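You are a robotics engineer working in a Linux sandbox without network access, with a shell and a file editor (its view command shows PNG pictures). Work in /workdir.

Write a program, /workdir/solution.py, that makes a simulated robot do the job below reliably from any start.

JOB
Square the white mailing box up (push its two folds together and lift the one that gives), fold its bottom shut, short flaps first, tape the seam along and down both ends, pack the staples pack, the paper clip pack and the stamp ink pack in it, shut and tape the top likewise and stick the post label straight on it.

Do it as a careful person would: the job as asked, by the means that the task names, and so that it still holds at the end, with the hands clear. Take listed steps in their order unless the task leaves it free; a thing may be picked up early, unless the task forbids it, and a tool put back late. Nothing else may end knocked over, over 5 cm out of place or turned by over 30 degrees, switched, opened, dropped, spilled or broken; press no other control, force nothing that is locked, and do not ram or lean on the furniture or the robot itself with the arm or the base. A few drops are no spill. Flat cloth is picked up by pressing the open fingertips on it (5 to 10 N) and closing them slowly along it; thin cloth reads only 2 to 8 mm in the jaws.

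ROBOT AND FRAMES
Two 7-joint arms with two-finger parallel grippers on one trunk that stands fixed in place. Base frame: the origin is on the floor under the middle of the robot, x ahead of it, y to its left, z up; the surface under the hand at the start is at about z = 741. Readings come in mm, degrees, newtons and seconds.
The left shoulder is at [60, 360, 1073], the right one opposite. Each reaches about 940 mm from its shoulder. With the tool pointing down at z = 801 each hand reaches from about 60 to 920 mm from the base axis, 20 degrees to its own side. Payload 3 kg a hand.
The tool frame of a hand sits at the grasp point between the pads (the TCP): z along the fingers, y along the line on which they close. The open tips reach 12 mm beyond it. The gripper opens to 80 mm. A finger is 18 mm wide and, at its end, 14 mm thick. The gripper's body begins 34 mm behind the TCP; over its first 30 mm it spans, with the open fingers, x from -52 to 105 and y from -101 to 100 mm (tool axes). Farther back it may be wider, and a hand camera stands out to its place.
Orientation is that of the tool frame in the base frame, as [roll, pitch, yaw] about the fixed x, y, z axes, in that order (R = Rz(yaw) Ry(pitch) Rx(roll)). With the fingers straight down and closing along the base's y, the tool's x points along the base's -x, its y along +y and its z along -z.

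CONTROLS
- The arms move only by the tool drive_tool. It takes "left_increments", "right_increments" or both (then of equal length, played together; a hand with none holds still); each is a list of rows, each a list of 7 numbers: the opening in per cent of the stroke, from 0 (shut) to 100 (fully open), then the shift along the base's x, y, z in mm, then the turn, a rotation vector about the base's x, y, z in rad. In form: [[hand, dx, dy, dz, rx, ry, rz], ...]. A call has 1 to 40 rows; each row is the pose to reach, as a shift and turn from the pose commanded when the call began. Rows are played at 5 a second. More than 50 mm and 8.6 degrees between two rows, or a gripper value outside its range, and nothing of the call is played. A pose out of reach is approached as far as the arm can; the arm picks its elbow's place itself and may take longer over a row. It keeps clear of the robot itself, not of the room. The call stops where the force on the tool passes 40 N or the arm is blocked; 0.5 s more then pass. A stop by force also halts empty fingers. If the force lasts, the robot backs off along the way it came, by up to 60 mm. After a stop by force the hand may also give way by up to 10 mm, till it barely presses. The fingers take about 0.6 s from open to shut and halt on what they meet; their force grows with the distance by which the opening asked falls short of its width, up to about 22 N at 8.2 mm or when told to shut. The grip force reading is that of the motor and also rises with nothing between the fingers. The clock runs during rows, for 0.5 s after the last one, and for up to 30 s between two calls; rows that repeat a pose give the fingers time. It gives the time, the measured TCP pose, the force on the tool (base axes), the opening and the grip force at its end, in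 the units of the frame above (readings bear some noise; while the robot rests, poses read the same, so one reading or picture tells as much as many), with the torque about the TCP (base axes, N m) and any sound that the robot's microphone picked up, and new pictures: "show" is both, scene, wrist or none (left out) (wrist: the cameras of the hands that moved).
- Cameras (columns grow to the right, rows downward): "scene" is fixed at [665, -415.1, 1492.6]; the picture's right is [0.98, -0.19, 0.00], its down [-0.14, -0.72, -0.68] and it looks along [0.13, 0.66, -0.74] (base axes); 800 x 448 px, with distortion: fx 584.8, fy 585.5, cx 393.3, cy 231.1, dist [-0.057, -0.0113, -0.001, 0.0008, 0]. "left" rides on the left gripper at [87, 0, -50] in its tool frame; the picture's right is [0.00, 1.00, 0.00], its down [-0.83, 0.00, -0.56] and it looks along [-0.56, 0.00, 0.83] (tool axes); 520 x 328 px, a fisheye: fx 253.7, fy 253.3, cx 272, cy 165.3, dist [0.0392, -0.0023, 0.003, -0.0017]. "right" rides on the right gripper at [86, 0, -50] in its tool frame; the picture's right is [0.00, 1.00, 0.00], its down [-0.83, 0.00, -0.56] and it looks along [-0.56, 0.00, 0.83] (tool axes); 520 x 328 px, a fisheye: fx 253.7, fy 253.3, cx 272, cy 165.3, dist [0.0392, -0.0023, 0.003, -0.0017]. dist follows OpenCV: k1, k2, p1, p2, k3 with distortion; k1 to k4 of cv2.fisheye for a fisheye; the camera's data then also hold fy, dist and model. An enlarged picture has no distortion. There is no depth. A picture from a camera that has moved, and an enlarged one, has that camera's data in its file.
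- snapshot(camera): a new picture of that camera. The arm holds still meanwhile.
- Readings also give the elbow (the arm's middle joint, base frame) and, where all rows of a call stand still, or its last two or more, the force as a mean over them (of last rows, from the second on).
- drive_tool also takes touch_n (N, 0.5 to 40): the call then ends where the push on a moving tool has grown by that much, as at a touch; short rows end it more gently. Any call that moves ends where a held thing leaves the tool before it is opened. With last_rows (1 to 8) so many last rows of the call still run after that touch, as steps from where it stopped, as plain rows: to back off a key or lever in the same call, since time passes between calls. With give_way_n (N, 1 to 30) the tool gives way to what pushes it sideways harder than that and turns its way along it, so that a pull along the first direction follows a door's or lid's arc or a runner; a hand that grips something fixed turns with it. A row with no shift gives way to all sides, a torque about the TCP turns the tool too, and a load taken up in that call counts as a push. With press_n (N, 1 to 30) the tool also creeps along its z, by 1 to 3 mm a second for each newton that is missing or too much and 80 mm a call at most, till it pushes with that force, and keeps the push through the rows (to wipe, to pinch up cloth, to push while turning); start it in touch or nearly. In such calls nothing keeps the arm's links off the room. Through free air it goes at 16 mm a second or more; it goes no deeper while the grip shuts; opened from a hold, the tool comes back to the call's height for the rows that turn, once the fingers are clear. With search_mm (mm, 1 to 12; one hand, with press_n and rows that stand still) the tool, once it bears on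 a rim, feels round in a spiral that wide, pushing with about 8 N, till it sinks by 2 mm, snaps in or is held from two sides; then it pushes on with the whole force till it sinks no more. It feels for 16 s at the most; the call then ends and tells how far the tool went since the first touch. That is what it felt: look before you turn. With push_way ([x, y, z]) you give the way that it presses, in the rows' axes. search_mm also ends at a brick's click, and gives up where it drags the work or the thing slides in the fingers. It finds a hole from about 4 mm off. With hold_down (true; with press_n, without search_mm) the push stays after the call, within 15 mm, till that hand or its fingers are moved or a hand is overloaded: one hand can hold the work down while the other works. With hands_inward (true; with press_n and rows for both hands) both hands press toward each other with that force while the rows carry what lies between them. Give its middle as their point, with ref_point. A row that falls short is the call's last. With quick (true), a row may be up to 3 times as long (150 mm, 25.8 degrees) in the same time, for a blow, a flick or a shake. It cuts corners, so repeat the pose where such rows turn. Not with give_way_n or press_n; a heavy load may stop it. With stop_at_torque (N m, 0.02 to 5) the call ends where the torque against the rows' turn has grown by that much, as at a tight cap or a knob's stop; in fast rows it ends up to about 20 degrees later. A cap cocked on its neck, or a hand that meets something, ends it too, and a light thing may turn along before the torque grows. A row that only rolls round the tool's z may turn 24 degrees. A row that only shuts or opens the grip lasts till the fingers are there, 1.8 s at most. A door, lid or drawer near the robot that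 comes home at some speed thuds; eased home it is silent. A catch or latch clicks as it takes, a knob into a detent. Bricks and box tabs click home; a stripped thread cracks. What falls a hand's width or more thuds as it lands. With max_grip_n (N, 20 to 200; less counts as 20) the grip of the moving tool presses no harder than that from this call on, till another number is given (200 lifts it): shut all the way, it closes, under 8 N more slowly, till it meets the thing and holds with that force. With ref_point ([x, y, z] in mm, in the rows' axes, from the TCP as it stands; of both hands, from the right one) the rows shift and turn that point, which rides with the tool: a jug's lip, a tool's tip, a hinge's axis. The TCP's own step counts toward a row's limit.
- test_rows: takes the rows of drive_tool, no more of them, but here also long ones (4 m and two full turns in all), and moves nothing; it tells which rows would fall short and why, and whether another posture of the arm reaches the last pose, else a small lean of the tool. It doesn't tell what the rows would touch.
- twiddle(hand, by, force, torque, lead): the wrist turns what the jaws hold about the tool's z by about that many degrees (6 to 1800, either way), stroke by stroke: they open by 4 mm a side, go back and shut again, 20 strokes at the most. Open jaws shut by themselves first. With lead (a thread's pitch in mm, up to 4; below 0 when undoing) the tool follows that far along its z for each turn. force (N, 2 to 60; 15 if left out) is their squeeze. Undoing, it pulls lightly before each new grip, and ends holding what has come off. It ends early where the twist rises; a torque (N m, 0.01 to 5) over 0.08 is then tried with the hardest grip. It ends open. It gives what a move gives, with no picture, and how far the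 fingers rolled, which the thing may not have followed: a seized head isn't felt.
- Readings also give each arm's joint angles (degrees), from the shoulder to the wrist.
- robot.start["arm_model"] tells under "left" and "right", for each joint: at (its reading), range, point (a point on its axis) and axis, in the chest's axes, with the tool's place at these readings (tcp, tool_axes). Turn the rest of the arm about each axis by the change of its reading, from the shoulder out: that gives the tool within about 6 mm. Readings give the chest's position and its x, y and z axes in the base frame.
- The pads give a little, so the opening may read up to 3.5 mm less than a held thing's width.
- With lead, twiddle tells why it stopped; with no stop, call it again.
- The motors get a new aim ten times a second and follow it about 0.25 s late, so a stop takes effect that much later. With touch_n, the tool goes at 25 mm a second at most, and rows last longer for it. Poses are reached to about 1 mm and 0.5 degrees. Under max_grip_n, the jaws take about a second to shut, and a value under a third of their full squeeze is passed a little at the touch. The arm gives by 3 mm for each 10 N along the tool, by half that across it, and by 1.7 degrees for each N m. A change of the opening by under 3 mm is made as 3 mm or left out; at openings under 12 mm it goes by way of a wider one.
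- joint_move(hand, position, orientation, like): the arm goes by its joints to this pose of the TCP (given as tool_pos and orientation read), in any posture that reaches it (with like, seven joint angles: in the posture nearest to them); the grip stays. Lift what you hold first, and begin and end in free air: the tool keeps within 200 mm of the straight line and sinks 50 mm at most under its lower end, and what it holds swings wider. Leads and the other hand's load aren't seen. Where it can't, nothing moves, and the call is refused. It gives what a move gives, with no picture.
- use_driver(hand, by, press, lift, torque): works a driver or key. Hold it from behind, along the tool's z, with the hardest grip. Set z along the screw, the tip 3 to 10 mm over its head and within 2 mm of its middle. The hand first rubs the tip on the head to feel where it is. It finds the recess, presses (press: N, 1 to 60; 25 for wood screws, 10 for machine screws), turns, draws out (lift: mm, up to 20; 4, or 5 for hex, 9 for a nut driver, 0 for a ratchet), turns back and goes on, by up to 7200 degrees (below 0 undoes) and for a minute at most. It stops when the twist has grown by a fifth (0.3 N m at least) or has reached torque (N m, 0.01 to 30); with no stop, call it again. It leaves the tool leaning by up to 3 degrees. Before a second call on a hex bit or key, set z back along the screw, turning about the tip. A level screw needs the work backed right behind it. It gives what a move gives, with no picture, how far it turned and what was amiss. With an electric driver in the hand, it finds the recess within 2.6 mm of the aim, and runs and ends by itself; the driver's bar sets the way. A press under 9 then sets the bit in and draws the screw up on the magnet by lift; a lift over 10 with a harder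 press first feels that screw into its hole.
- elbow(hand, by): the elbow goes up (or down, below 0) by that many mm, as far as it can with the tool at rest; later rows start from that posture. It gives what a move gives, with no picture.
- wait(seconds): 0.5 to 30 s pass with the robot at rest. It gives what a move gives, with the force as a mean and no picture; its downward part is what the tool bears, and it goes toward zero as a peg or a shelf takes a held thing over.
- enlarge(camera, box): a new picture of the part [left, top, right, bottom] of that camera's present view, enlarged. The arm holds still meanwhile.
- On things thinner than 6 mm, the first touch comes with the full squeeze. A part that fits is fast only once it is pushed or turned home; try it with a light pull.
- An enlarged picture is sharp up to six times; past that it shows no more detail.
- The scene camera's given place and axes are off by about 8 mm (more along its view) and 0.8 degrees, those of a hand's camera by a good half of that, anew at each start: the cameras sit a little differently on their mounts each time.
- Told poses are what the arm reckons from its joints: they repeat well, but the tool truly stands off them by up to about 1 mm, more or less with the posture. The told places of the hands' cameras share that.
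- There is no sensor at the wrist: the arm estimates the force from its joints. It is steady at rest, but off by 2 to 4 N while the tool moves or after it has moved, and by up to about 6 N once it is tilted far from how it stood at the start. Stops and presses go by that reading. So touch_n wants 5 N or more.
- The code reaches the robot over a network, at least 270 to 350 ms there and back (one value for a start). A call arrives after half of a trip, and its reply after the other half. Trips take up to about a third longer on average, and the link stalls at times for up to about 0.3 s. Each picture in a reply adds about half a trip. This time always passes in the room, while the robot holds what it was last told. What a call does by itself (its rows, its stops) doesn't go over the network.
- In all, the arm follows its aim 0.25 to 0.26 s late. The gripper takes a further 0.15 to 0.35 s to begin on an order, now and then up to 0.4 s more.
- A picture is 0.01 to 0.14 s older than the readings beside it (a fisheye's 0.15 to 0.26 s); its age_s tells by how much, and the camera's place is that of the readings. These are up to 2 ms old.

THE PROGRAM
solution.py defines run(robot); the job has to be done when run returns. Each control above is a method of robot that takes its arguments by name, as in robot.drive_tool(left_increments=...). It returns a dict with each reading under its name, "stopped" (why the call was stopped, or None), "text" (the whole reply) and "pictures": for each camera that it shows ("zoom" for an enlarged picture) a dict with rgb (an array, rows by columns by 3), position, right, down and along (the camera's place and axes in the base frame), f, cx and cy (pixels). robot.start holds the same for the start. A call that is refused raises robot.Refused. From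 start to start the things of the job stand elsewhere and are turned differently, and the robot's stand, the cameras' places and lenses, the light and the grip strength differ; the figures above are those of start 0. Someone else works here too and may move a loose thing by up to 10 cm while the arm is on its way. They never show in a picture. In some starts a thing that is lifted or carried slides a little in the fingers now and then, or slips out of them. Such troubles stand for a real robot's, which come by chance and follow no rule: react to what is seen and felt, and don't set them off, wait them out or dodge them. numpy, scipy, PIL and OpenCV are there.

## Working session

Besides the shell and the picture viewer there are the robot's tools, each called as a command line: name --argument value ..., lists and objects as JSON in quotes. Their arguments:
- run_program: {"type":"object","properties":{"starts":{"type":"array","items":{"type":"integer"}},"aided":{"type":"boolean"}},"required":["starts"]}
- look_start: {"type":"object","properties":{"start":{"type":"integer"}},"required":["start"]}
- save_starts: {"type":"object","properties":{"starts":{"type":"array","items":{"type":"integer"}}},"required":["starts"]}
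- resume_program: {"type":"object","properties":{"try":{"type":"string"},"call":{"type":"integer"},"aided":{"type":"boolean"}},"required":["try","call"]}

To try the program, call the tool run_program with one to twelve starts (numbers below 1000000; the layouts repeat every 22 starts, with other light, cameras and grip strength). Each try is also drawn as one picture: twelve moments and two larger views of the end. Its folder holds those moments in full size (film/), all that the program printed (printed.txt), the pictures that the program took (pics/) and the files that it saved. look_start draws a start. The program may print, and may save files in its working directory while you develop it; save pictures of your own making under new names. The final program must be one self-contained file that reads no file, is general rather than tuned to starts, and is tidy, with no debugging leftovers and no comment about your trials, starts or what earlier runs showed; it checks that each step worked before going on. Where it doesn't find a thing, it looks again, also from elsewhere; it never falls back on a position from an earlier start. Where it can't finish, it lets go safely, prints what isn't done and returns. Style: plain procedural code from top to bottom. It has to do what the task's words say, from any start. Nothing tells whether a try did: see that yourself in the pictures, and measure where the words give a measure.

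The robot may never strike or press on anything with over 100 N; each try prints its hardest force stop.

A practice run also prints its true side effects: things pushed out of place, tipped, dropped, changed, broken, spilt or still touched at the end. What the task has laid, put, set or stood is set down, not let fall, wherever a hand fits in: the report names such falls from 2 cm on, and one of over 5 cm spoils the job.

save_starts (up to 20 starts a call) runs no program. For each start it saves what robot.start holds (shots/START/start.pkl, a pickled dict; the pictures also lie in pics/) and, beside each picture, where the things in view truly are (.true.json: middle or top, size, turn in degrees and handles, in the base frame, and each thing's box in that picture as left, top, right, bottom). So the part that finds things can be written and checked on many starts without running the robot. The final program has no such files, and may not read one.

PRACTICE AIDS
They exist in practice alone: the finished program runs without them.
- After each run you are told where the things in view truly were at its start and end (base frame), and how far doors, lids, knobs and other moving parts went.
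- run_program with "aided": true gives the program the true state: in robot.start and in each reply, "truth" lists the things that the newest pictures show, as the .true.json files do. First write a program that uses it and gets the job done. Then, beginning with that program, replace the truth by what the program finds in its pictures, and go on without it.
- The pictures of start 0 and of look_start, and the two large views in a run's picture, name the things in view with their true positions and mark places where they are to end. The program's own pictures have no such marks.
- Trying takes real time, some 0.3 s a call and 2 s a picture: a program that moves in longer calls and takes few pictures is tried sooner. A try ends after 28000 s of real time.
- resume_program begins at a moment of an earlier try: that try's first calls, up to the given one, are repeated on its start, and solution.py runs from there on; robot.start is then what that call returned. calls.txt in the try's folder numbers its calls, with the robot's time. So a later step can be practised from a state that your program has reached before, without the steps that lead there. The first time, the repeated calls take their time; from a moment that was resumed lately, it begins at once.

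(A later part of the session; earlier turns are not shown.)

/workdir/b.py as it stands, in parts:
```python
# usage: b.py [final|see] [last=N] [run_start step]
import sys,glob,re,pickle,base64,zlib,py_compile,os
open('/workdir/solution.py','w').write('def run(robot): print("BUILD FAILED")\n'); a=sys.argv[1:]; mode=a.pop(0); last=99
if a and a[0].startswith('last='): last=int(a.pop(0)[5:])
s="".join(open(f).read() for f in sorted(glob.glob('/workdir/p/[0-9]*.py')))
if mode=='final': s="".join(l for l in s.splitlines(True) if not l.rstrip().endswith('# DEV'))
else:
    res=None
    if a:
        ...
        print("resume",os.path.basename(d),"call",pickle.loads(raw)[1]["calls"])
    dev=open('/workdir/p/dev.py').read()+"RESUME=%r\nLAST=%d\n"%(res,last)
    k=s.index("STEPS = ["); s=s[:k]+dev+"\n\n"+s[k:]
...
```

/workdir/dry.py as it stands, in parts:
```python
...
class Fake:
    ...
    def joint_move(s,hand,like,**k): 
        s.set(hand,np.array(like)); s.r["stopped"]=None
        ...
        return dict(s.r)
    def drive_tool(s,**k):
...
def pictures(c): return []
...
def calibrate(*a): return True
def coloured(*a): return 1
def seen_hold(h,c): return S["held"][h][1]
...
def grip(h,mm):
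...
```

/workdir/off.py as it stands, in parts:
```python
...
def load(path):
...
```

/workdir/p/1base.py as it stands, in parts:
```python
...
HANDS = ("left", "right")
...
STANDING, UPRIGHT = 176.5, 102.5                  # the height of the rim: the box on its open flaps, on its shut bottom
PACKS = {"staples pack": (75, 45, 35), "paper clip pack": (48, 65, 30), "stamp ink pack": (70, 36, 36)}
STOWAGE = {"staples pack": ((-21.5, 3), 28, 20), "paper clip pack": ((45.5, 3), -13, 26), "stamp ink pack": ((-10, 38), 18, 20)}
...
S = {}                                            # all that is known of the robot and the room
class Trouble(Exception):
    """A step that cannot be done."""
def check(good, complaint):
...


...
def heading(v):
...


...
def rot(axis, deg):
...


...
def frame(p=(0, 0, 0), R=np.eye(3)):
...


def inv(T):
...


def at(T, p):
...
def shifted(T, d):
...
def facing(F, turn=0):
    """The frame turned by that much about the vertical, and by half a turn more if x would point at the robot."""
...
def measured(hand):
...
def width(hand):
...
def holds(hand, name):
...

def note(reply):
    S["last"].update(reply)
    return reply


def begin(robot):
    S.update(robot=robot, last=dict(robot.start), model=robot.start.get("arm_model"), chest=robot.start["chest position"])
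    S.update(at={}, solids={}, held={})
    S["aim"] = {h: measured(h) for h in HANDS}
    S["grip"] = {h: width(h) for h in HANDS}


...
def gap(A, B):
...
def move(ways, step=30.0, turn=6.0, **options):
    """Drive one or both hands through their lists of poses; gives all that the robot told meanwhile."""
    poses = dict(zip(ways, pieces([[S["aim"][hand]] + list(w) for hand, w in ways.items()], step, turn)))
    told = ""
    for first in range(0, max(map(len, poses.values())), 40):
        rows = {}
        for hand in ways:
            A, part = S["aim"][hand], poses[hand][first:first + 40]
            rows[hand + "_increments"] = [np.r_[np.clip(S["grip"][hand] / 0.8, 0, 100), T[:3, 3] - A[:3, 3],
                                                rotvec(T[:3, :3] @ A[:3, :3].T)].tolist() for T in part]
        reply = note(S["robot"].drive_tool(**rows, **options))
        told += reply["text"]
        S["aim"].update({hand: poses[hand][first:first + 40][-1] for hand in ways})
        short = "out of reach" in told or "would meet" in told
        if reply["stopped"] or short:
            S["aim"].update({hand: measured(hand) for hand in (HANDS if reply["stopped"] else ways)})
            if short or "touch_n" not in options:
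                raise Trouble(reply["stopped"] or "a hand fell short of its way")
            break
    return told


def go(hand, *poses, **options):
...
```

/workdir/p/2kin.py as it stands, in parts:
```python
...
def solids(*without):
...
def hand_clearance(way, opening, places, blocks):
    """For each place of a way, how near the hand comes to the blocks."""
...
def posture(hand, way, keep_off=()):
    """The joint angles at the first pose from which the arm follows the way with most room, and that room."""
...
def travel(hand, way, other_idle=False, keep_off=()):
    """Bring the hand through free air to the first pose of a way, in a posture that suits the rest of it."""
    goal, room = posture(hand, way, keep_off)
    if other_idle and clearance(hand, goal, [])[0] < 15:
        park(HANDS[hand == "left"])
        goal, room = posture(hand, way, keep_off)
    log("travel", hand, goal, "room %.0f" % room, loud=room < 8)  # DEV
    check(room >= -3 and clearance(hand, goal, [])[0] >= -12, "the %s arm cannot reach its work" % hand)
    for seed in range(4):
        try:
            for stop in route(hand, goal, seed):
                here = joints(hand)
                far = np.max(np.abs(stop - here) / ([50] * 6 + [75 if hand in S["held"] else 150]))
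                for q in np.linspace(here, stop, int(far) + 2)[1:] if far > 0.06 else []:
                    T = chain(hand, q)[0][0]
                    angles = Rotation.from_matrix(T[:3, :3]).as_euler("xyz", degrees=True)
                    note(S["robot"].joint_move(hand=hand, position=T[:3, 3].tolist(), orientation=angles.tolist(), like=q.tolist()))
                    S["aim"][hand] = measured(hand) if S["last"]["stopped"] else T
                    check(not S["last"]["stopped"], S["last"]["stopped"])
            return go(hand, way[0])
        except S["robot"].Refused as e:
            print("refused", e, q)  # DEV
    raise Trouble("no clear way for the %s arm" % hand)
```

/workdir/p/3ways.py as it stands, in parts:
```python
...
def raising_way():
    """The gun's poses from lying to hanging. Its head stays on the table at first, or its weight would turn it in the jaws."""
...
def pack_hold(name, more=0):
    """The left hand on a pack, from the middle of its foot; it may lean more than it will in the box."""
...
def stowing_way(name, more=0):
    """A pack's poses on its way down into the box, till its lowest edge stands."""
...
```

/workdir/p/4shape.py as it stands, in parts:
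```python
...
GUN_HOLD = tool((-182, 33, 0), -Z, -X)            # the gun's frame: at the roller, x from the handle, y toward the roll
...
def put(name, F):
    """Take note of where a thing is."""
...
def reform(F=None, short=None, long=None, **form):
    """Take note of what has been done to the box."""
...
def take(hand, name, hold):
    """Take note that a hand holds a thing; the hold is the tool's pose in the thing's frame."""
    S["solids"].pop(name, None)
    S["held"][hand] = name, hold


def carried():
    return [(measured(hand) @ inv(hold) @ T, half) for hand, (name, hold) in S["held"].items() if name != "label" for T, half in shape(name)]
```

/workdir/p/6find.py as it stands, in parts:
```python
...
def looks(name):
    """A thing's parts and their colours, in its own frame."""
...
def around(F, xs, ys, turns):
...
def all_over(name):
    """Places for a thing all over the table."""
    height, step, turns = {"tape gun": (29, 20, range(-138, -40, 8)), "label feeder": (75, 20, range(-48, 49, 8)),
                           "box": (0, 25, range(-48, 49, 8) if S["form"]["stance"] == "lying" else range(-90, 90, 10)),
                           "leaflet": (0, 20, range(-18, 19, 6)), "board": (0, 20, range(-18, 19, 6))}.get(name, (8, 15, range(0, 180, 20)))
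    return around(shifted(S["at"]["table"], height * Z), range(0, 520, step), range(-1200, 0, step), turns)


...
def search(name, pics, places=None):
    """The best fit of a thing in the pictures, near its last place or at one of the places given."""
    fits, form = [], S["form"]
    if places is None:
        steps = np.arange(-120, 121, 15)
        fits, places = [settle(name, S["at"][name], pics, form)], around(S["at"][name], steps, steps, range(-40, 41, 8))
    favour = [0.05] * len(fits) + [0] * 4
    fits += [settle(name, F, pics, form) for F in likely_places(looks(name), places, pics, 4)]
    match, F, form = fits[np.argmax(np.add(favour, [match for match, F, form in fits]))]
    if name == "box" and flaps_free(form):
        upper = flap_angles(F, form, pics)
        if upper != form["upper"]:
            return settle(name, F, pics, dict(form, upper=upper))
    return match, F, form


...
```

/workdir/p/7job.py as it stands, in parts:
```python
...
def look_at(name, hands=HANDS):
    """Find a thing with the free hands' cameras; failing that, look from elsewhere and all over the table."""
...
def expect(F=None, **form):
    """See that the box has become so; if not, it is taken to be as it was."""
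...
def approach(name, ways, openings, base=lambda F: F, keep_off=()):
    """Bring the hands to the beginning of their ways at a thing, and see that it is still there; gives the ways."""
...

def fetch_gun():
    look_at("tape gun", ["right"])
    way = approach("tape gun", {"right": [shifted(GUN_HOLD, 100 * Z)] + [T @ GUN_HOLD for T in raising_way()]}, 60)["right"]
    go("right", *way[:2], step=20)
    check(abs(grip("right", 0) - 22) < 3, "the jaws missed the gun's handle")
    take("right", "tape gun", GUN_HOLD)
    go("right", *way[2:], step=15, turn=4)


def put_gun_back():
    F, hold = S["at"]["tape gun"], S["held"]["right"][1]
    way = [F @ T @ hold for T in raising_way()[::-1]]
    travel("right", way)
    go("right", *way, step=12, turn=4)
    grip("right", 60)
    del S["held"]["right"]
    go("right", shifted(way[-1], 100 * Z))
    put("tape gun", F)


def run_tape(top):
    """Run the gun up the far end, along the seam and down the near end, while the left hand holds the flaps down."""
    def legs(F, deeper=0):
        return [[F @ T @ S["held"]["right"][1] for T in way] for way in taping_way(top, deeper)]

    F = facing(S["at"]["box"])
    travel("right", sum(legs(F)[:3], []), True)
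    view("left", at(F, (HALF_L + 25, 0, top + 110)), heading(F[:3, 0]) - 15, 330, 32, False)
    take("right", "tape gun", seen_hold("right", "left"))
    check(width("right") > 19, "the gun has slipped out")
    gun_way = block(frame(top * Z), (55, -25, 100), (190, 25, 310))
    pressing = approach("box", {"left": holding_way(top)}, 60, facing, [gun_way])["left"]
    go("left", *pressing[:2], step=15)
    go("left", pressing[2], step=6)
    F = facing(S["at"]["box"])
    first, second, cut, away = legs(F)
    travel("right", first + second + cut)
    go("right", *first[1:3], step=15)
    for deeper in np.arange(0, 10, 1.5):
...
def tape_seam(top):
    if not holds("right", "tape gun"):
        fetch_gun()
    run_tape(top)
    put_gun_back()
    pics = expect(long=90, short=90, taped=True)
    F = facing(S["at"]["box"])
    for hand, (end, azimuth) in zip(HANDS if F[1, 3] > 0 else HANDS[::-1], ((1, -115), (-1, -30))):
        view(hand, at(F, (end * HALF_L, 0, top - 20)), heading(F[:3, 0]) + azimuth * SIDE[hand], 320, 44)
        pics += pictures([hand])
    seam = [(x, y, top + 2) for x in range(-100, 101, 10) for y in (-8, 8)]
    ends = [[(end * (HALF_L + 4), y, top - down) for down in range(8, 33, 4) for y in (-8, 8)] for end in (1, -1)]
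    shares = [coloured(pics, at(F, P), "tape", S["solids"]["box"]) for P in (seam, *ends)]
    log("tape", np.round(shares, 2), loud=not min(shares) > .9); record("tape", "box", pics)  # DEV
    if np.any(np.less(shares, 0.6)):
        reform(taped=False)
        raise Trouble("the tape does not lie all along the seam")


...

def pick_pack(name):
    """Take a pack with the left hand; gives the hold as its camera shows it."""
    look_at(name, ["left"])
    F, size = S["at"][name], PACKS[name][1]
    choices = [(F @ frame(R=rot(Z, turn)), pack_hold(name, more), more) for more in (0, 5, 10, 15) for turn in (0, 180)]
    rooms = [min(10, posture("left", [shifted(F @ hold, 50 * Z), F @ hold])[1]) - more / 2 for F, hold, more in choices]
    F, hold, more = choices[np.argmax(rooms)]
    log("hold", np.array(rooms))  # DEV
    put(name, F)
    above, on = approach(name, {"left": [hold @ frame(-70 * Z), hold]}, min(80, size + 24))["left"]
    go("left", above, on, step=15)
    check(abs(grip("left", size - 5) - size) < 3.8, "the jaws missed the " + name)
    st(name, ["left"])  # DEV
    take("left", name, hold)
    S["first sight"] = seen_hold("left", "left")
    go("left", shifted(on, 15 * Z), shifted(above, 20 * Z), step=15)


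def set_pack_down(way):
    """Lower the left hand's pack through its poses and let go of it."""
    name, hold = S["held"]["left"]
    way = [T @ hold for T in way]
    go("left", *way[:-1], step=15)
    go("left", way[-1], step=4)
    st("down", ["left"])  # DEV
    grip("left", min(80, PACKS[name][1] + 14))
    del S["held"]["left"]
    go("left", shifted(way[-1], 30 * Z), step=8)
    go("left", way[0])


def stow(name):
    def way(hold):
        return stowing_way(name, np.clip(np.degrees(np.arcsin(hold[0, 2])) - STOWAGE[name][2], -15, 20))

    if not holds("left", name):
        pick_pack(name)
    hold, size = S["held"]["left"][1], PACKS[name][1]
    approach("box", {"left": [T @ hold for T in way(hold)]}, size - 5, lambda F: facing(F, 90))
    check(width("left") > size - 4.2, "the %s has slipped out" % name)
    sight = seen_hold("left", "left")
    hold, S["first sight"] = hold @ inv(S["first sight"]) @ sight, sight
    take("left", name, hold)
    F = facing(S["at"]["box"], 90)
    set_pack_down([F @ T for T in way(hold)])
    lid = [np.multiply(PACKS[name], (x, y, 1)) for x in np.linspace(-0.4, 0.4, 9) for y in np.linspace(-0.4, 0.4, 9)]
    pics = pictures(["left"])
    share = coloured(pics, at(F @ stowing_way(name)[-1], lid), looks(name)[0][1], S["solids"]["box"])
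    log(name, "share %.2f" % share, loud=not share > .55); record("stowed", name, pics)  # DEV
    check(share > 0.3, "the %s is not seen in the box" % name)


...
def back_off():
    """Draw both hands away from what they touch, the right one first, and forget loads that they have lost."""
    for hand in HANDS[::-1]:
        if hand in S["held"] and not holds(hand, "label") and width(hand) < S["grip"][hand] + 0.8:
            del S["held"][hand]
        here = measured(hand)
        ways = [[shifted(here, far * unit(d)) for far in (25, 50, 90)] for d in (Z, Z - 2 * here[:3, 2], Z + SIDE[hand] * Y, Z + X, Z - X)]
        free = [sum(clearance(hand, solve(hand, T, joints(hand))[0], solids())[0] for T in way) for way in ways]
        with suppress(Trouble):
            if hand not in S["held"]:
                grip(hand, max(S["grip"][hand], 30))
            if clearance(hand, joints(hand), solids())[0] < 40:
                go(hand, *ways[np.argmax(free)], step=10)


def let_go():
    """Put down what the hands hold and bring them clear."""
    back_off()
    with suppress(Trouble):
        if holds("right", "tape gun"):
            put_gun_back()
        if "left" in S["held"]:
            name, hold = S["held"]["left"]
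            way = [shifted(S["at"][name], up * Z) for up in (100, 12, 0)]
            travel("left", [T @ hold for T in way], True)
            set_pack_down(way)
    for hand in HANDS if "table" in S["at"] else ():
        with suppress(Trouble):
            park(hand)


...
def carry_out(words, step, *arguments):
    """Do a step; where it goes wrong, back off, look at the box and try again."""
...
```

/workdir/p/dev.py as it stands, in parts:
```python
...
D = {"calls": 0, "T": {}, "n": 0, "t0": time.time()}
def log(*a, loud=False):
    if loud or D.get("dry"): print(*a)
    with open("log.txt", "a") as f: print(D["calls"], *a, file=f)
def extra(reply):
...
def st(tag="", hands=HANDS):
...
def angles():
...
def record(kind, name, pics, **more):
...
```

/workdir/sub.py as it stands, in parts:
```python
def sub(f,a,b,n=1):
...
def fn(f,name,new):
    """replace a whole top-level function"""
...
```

View /workdir/v/a.png

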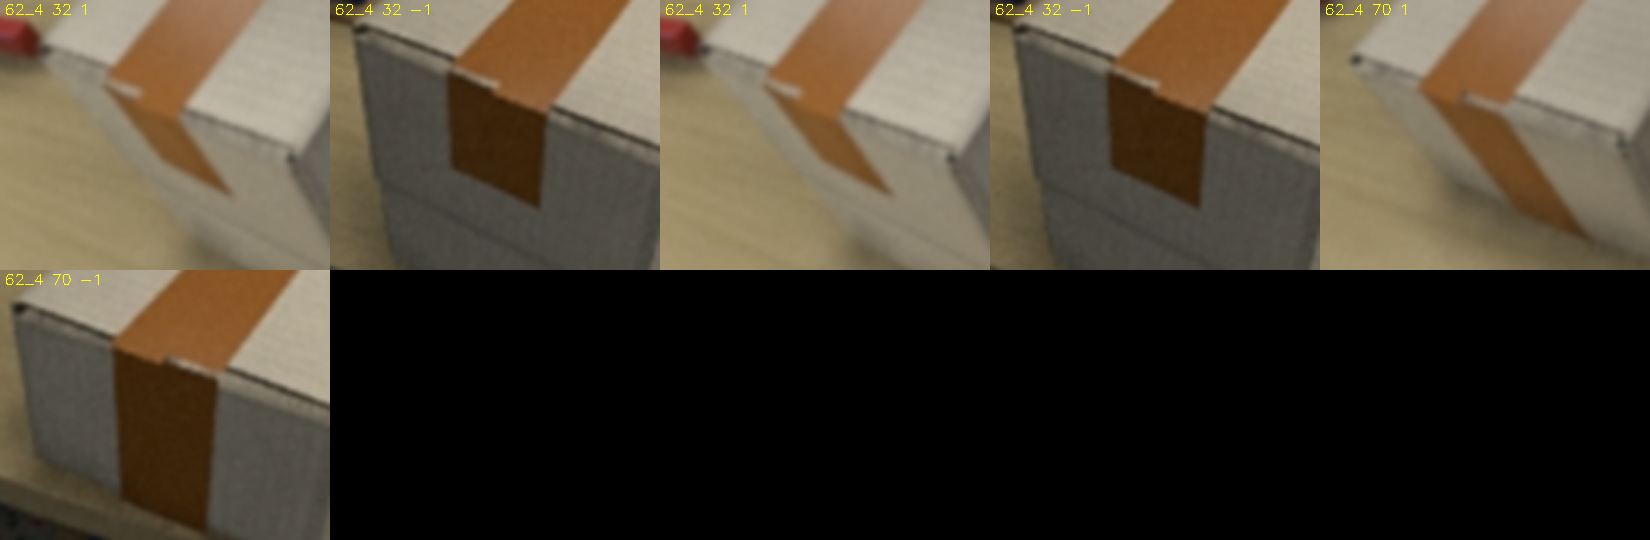

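```bash
cd /workdir && cat > x.py <<'E'
from sub import *
f='p/7job.py'
fn(f,'fetch_gun','''
def fetch_gun():
    way = approach("tape gun", {"right": [shifted(GUN_HOLD, 100 * Z)] + [T @ GUN_HOLD for T in raising_way()]}, 60)["right"]
    S["homes"].setdefault("tape gun", S["at"]["tape gun"])
    go("right", *way[:2], step=20)
    check(abs(grip("right", 0) - 22) < 3, "the jaws missed the gun's handle")
    take("right", "tape gun", GUN_HOLD)
    go("right", *way[2:], step=15, turn=4)
''')
fn(f,'put_gun_back','''
def put_gun_back():
    home = S["homes"]["tape gun"]
    if not holds("right", "tape gun"):
        look_at("tape gun", ["right"])
        if np.all(np.less(gap(home, S["at"]["tape gun"]), (30, 12))):
            return
        fetch_gun()
    way = [home @ T @ S["held"]["right"][1] for T in raising_way()[::-1]]
    travel("right", way)
    go("right", *way, step=12, turn=4)
    release("right", 60)
    go("right", shifted(way[-1], 100 * Z))
''')
sub(f,'''    if not holds("right", "tape gun"):
        fetch_gun()
    run_tape(top)
    put_gun_back()
''','''    if not holds("right", "tape gun"):
        look_at("tape gun", ["right"])
        fetch_gun()
    run_tape(top)
    reform(long=90, short=90)
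    carry_out("put the tape gun back", put_gun_back)
    check(not holds("right", "tape gun"), "the tape gun is still in the hand")
    del S["homes"]["tape gun"]
''')
sub(f,"expect(long=90, short=90, taped=True)","expect(long=90, short=90, taped=True)")
sub(f,'''    check(width("right") > 19, "the gun has slipped out")
''','')
fn(f,'pick_pack','''
def pick_pack(name):
    """Take a pack with the left hand, from the side and with the opening that leave most room."""
    look_at(name, ["left"])
    size, choices, rooms = PACKS[name][1], [], []
    for more, turn in product((0, 5, 10, 15), (0, 180)):
        F, hold = S["at"][name] @ frame(R=rot(Z, turn)), pack_hold(name, more)
        way = [hold @ frame(-70 * Z), hold]
        reach = min(10, posture("left", [F @ T for T in way])[1]) - more / 2
        for spare in (24, 16, 10):
            choices.append((F, way, min(80, size + spare)))
            clear = hand_clearance(way, choices[-1][2], [F], solids(name, "table", "board"))[0]
            rooms.append(reach + spare / 4 + min(clear, 0))
    F, way, opening = choices[np.argmax(rooms)]
    log("hold", np.argmax(rooms), np.array(rooms).round())  # DEV
    put(name, F)
    above, on = approach(name, {"left": way}, opening)["left"]
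    S["homes"].setdefault(name, S["at"][name])
    go("left", above, on, step=15)
    check(abs(grip("left", size - 5) - size) < 3.8, "the jaws missed the " + name)
    st(name, ["left"])  # DEV
    take("left", name, way[-1])
    S["first sight"] = seen_hold("left", "left")
    go("left", shifted(on, 15 * Z), shifted(above, 20 * Z), step=15)
''')
fn(f,'set_pack_down','''
def set_pack_down(way):
    """Lower the left hand's pack through its poses, or till it stands on something, and let go of it."""
    name, hold = S["held"]["left"]
    way = [T @ hold for T in way]
    go("left", way[0], step=15)
    go("left", *way[1:], step=5, touch_n=10)
    st("down", ["left"])  # DEV
    top = at(measured("left") @ inv(hold), PACKS[name][2] * Z)[2] - S["at"]["table"][2, 3]
    check(top < UPRIGHT - 8, "the %s met something on its way down" % name)
    release("left", min(80, PACKS[name][1] + 14))
    go("left", shifted(S["aim"]["left"], 30 * Z), step=8)
    go("left", way[0])


def seen_in_box(name):
    """Whether the left camera shows a pack's colour inside the box."""
    inside = at(S["at"]["box"], [(x, y, 60) for x in range(-104, 105, 8) for y in range(-68, 69, 8)])
    pics = pictures(["left"])
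    share = coloured(pics, inside, looks(name)[0][1], S["solids"]["box"])
    log(name, "share %.3f" % share, loud=not share > .05); record("stowed", name, pics)  # DEV
    if share > 0.02:
        del S["solids"][name]
    return share > 0.02
''')
fn(f,'stow','''
def stow(name):
    def way(hold):
        return stowing_way(name, np.clip(np.degrees(np.arcsin(hold[0, 2])) - STOWAGE[name][2], -15, 20))

    if name in S["homes"] and not holds("left", name):
        approach("box", {"left": [stowing_way(name)[0] @ pack_hold(name)]}, 80, lambda F: facing(F, 90))
        if seen_in_box(name):
            return
    if not holds("left", name):
        pick_pack(name)
    hold = S["held"]["left"][1]
    approach("box", {"left": [T @ hold for T in way(hold)]}, S["grip"]["left"], lambda F: facing(F, 90))
    sight = seen_hold("left", "left")
    hold, S["first sight"] = hold @ inv(S["first sight"]) @ sight, sight
    take("left", name, hold)
    set_pack_down([facing(S["at"]["box"], 90) @ T for T in way(hold)])
    check(seen_in_box(name), "the %s is not seen in the box" % name)
''')
sub(f,'''the right one first, and forget loads that they have lost."""''','''the right one first."""''')
sub(f,'''        if hand in S["held"] and not holds(hand, "label") and width(hand) < S["grip"][hand] + 0.8:
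            del S["held"][hand]
''','')
sub(f,'''way = [shifted(S["at"][name], up * Z) for up in (100, 12, 0)]''','''way = [shifted(S["homes"][name], up * Z) for up in (100, 0)]''')
f='p/4shape.py'
sub(f,'''def carried():''','''def leave(hand):
    """Take note that a hand's load is on the table under it."""
    name, hold = S["held"].pop(hand)
    T = measured(hand) @ inv(hold)
    put(name, frame((*T[:2, 3], S["at"][name][2, 3]), rot(Z, heading(T[:3, 1]) - 90)))


def release(hand, opening):
    leave(hand)
    grip(hand, opening)


def carried():''')
f='p/1base.py'
fn(f,'note','''
def note(reply):
    """Take note of the robot's readings, and feel whether the jaws still hold their loads."""
    S["last"].update(reply)
    for hand, (name, hold) in list(S["held"].items()):
        if name != "label" and (width(hand) < max(S["grip"][hand] + 0.8, 15) or "left the tool" in reply["text"]):
            leave(hand)
            raise Trouble("the %s has slipped out of the jaws" % name)
    return reply
''')
sub(f,"held={})","held={}, homes={})")
f='p/6find.py'
sub(f,'''    return around(shifted(S["at"]["table"], height * Z)''','''    if name == "tape gun" and name in S["at"]:
        step, turns = 25, range(0, 360, 12)
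    return around(shifted(S["at"]["table"], height * Z)''')
sub(f,'''range(-40, 41, 8))
    favour''','''turns)
    favour''')
sub(f,"steps = np.arange(-120, 121, 15)\n","steps, turns = range(-120, 121, 15), range(-88, 89, 16) if name in PACKS else range(-40, 41, 8)\n")
sub('dry.py','def coloured(*a): return 1','def coloured(*a): return 1.')
E
python3 x.py && python3 b.py see && timeout 570 python3 dry.py 8 10 12 14 15 17 18 19 20 21; grep -h "left the tool" runs/06[12]*/printed.txt | cut -c1-200
```

```text
 8 step 20 tilt 34 room 14 {} []
10 step 20 tilt 30 room 13 {} []
12 step 20 tilt 40 room 9 {} []
14 step 20 tilt 37 room 10 {} []
15 step 20 tilt 58 room 14 {} []
17 step 20 tilt 30 room 6 {} []
18 step 20 tilt 38 room 10 {} []
19 step 20 tilt 36 room 10 {} []
20 step 20 tilt 36 room 14 {} []
21 step 20 tilt 35 room 8 {} []
  ! 227 drive_tool stopped in row 7 (right hand): the held thing left the tool; the commanded pose is now the measured one
Could not tape the bottom: stopped in row 7 (right hand): the held thing left the tool; the commanded pose is now the measured one.
  ! 288 joint_move stopped (right hand): the held thing left the tool; the commanded pose is now the measured one
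Could not tape the bottom: stopped (right hand): the held thing left the tool; the commanded pose is now the measured one.
```

```bash
cd /workdir && cat > x.py <<'E'
from sub import *
f='p/1base.py'
sub(f,'''    S["last"].update(reply)
''','''    S["last"].update(reply)
    if reply["stopped"]:
        S["aim"] = {hand: measured(hand) for hand in HANDS}
''')
sub(f,'''        reply = note(S["robot"].drive_tool(**rows, **options))
        told += reply["text"]
        S["aim"].update({hand: poses[hand][first:first + 40][-1] for hand in ways})
        short = "out of reach" in told or "would meet" in told
        if reply["stopped"] or short:
            S["aim"].update({hand: measured(hand) for hand in (HANDS if reply["stopped"] else ways)})
            if short or "touch_n" not in options:
                raise Trouble(reply["stopped"] or "a hand fell short of its way")
            break
''','''        reply = S["robot"].drive_tool(**rows, **options)
        S["aim"].update({hand: poses[hand][first:first + 40][-1] for hand in ways})
        told += note(reply)["text"]
        if "out of reach" in told or "would meet" in told:
            S["aim"].update({hand: measured(hand) for hand in ways})
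            raise Trouble("a hand fell short of its way")
        if reply["stopped"]:
            check("touch_n" in options, reply["stopped"])
            break
''')
f='p/2kin.py'
sub(f,'''                    note(S["robot"].joint_move(hand=hand, position=T[:3, 3].tolist(), orientation=angles.tolist(), like=q.tolist()))
                    S["aim"][hand] = measured(hand) if S["last"]["stopped"] else T
                    check(not S["last"]["stopped"], S["last"]["stopped"])
''','''                    reply = S["robot"].joint_move(hand=hand, position=T[:3, 3].tolist(), orientation=angles.tolist(), like=q.tolist())
                    S["aim"][hand] = T
                    check(not note(reply)["stopped"], reply["stopped"])
''')
sub('p/7job.py','''        del S["solids"][name]
    return share''','''        S["solids"].pop(name, None)
    return share''')
# quieter dev output: everything to the log, only a few lines to the reply
sub('p/dev.py','if loud or D.get("dry"): print(*a)\n    with open("log.txt", "a") as f: print(D["calls"], *a, file=f)','if D.get("dry"): print(*a)\n    with open("log.txt", "a") as f: print(D["calls"], "!!" * bool(loud), *a, file=f)')
E
python3 x.py && python3 b.py see && python3 dry.py 3 7 && python3 - <<'E'
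import pickle
d=pickle.load(open('/workdir/runs/062_start4/rec044.pkl','rb')); print(d['last'].keys()); print(d['last']['text'])
E
```

```text
 3 step 20 tilt 42 room 12 {} []
 7 step 20 tilt 62 room 6 {} []
dict_keys(['stopped', 'text', 'clock', 'left_tool_pos', 'left_orientation', 'left_wrist_force', 'left_ft_torque', 'left_gripper_width', 'left_finger_force', 'left_joint angles', 'left_elbow', 'right_tool_pos', 'right_orientation', 'right_wrist_force', 'right_ft_torque', 'right_gripper_width', 'right_finger_force', 'right_joint angles', 'right_elbow', 'chest position', 'chest axes', 'arm_model', 'taken', 'left_mean force', 'right_mean force', "left joints allow a turn about the tool's z of", "right joints allow a turn about the tool's z of", 'stopped in row 16 (left hand)', 'stopped in row 9 (left hand)', 'stopped in row 7 (right hand)', 'stopped in row 12 (left hand)', 'stopped in row 13 (right hand)', 'heard'])
taken
```

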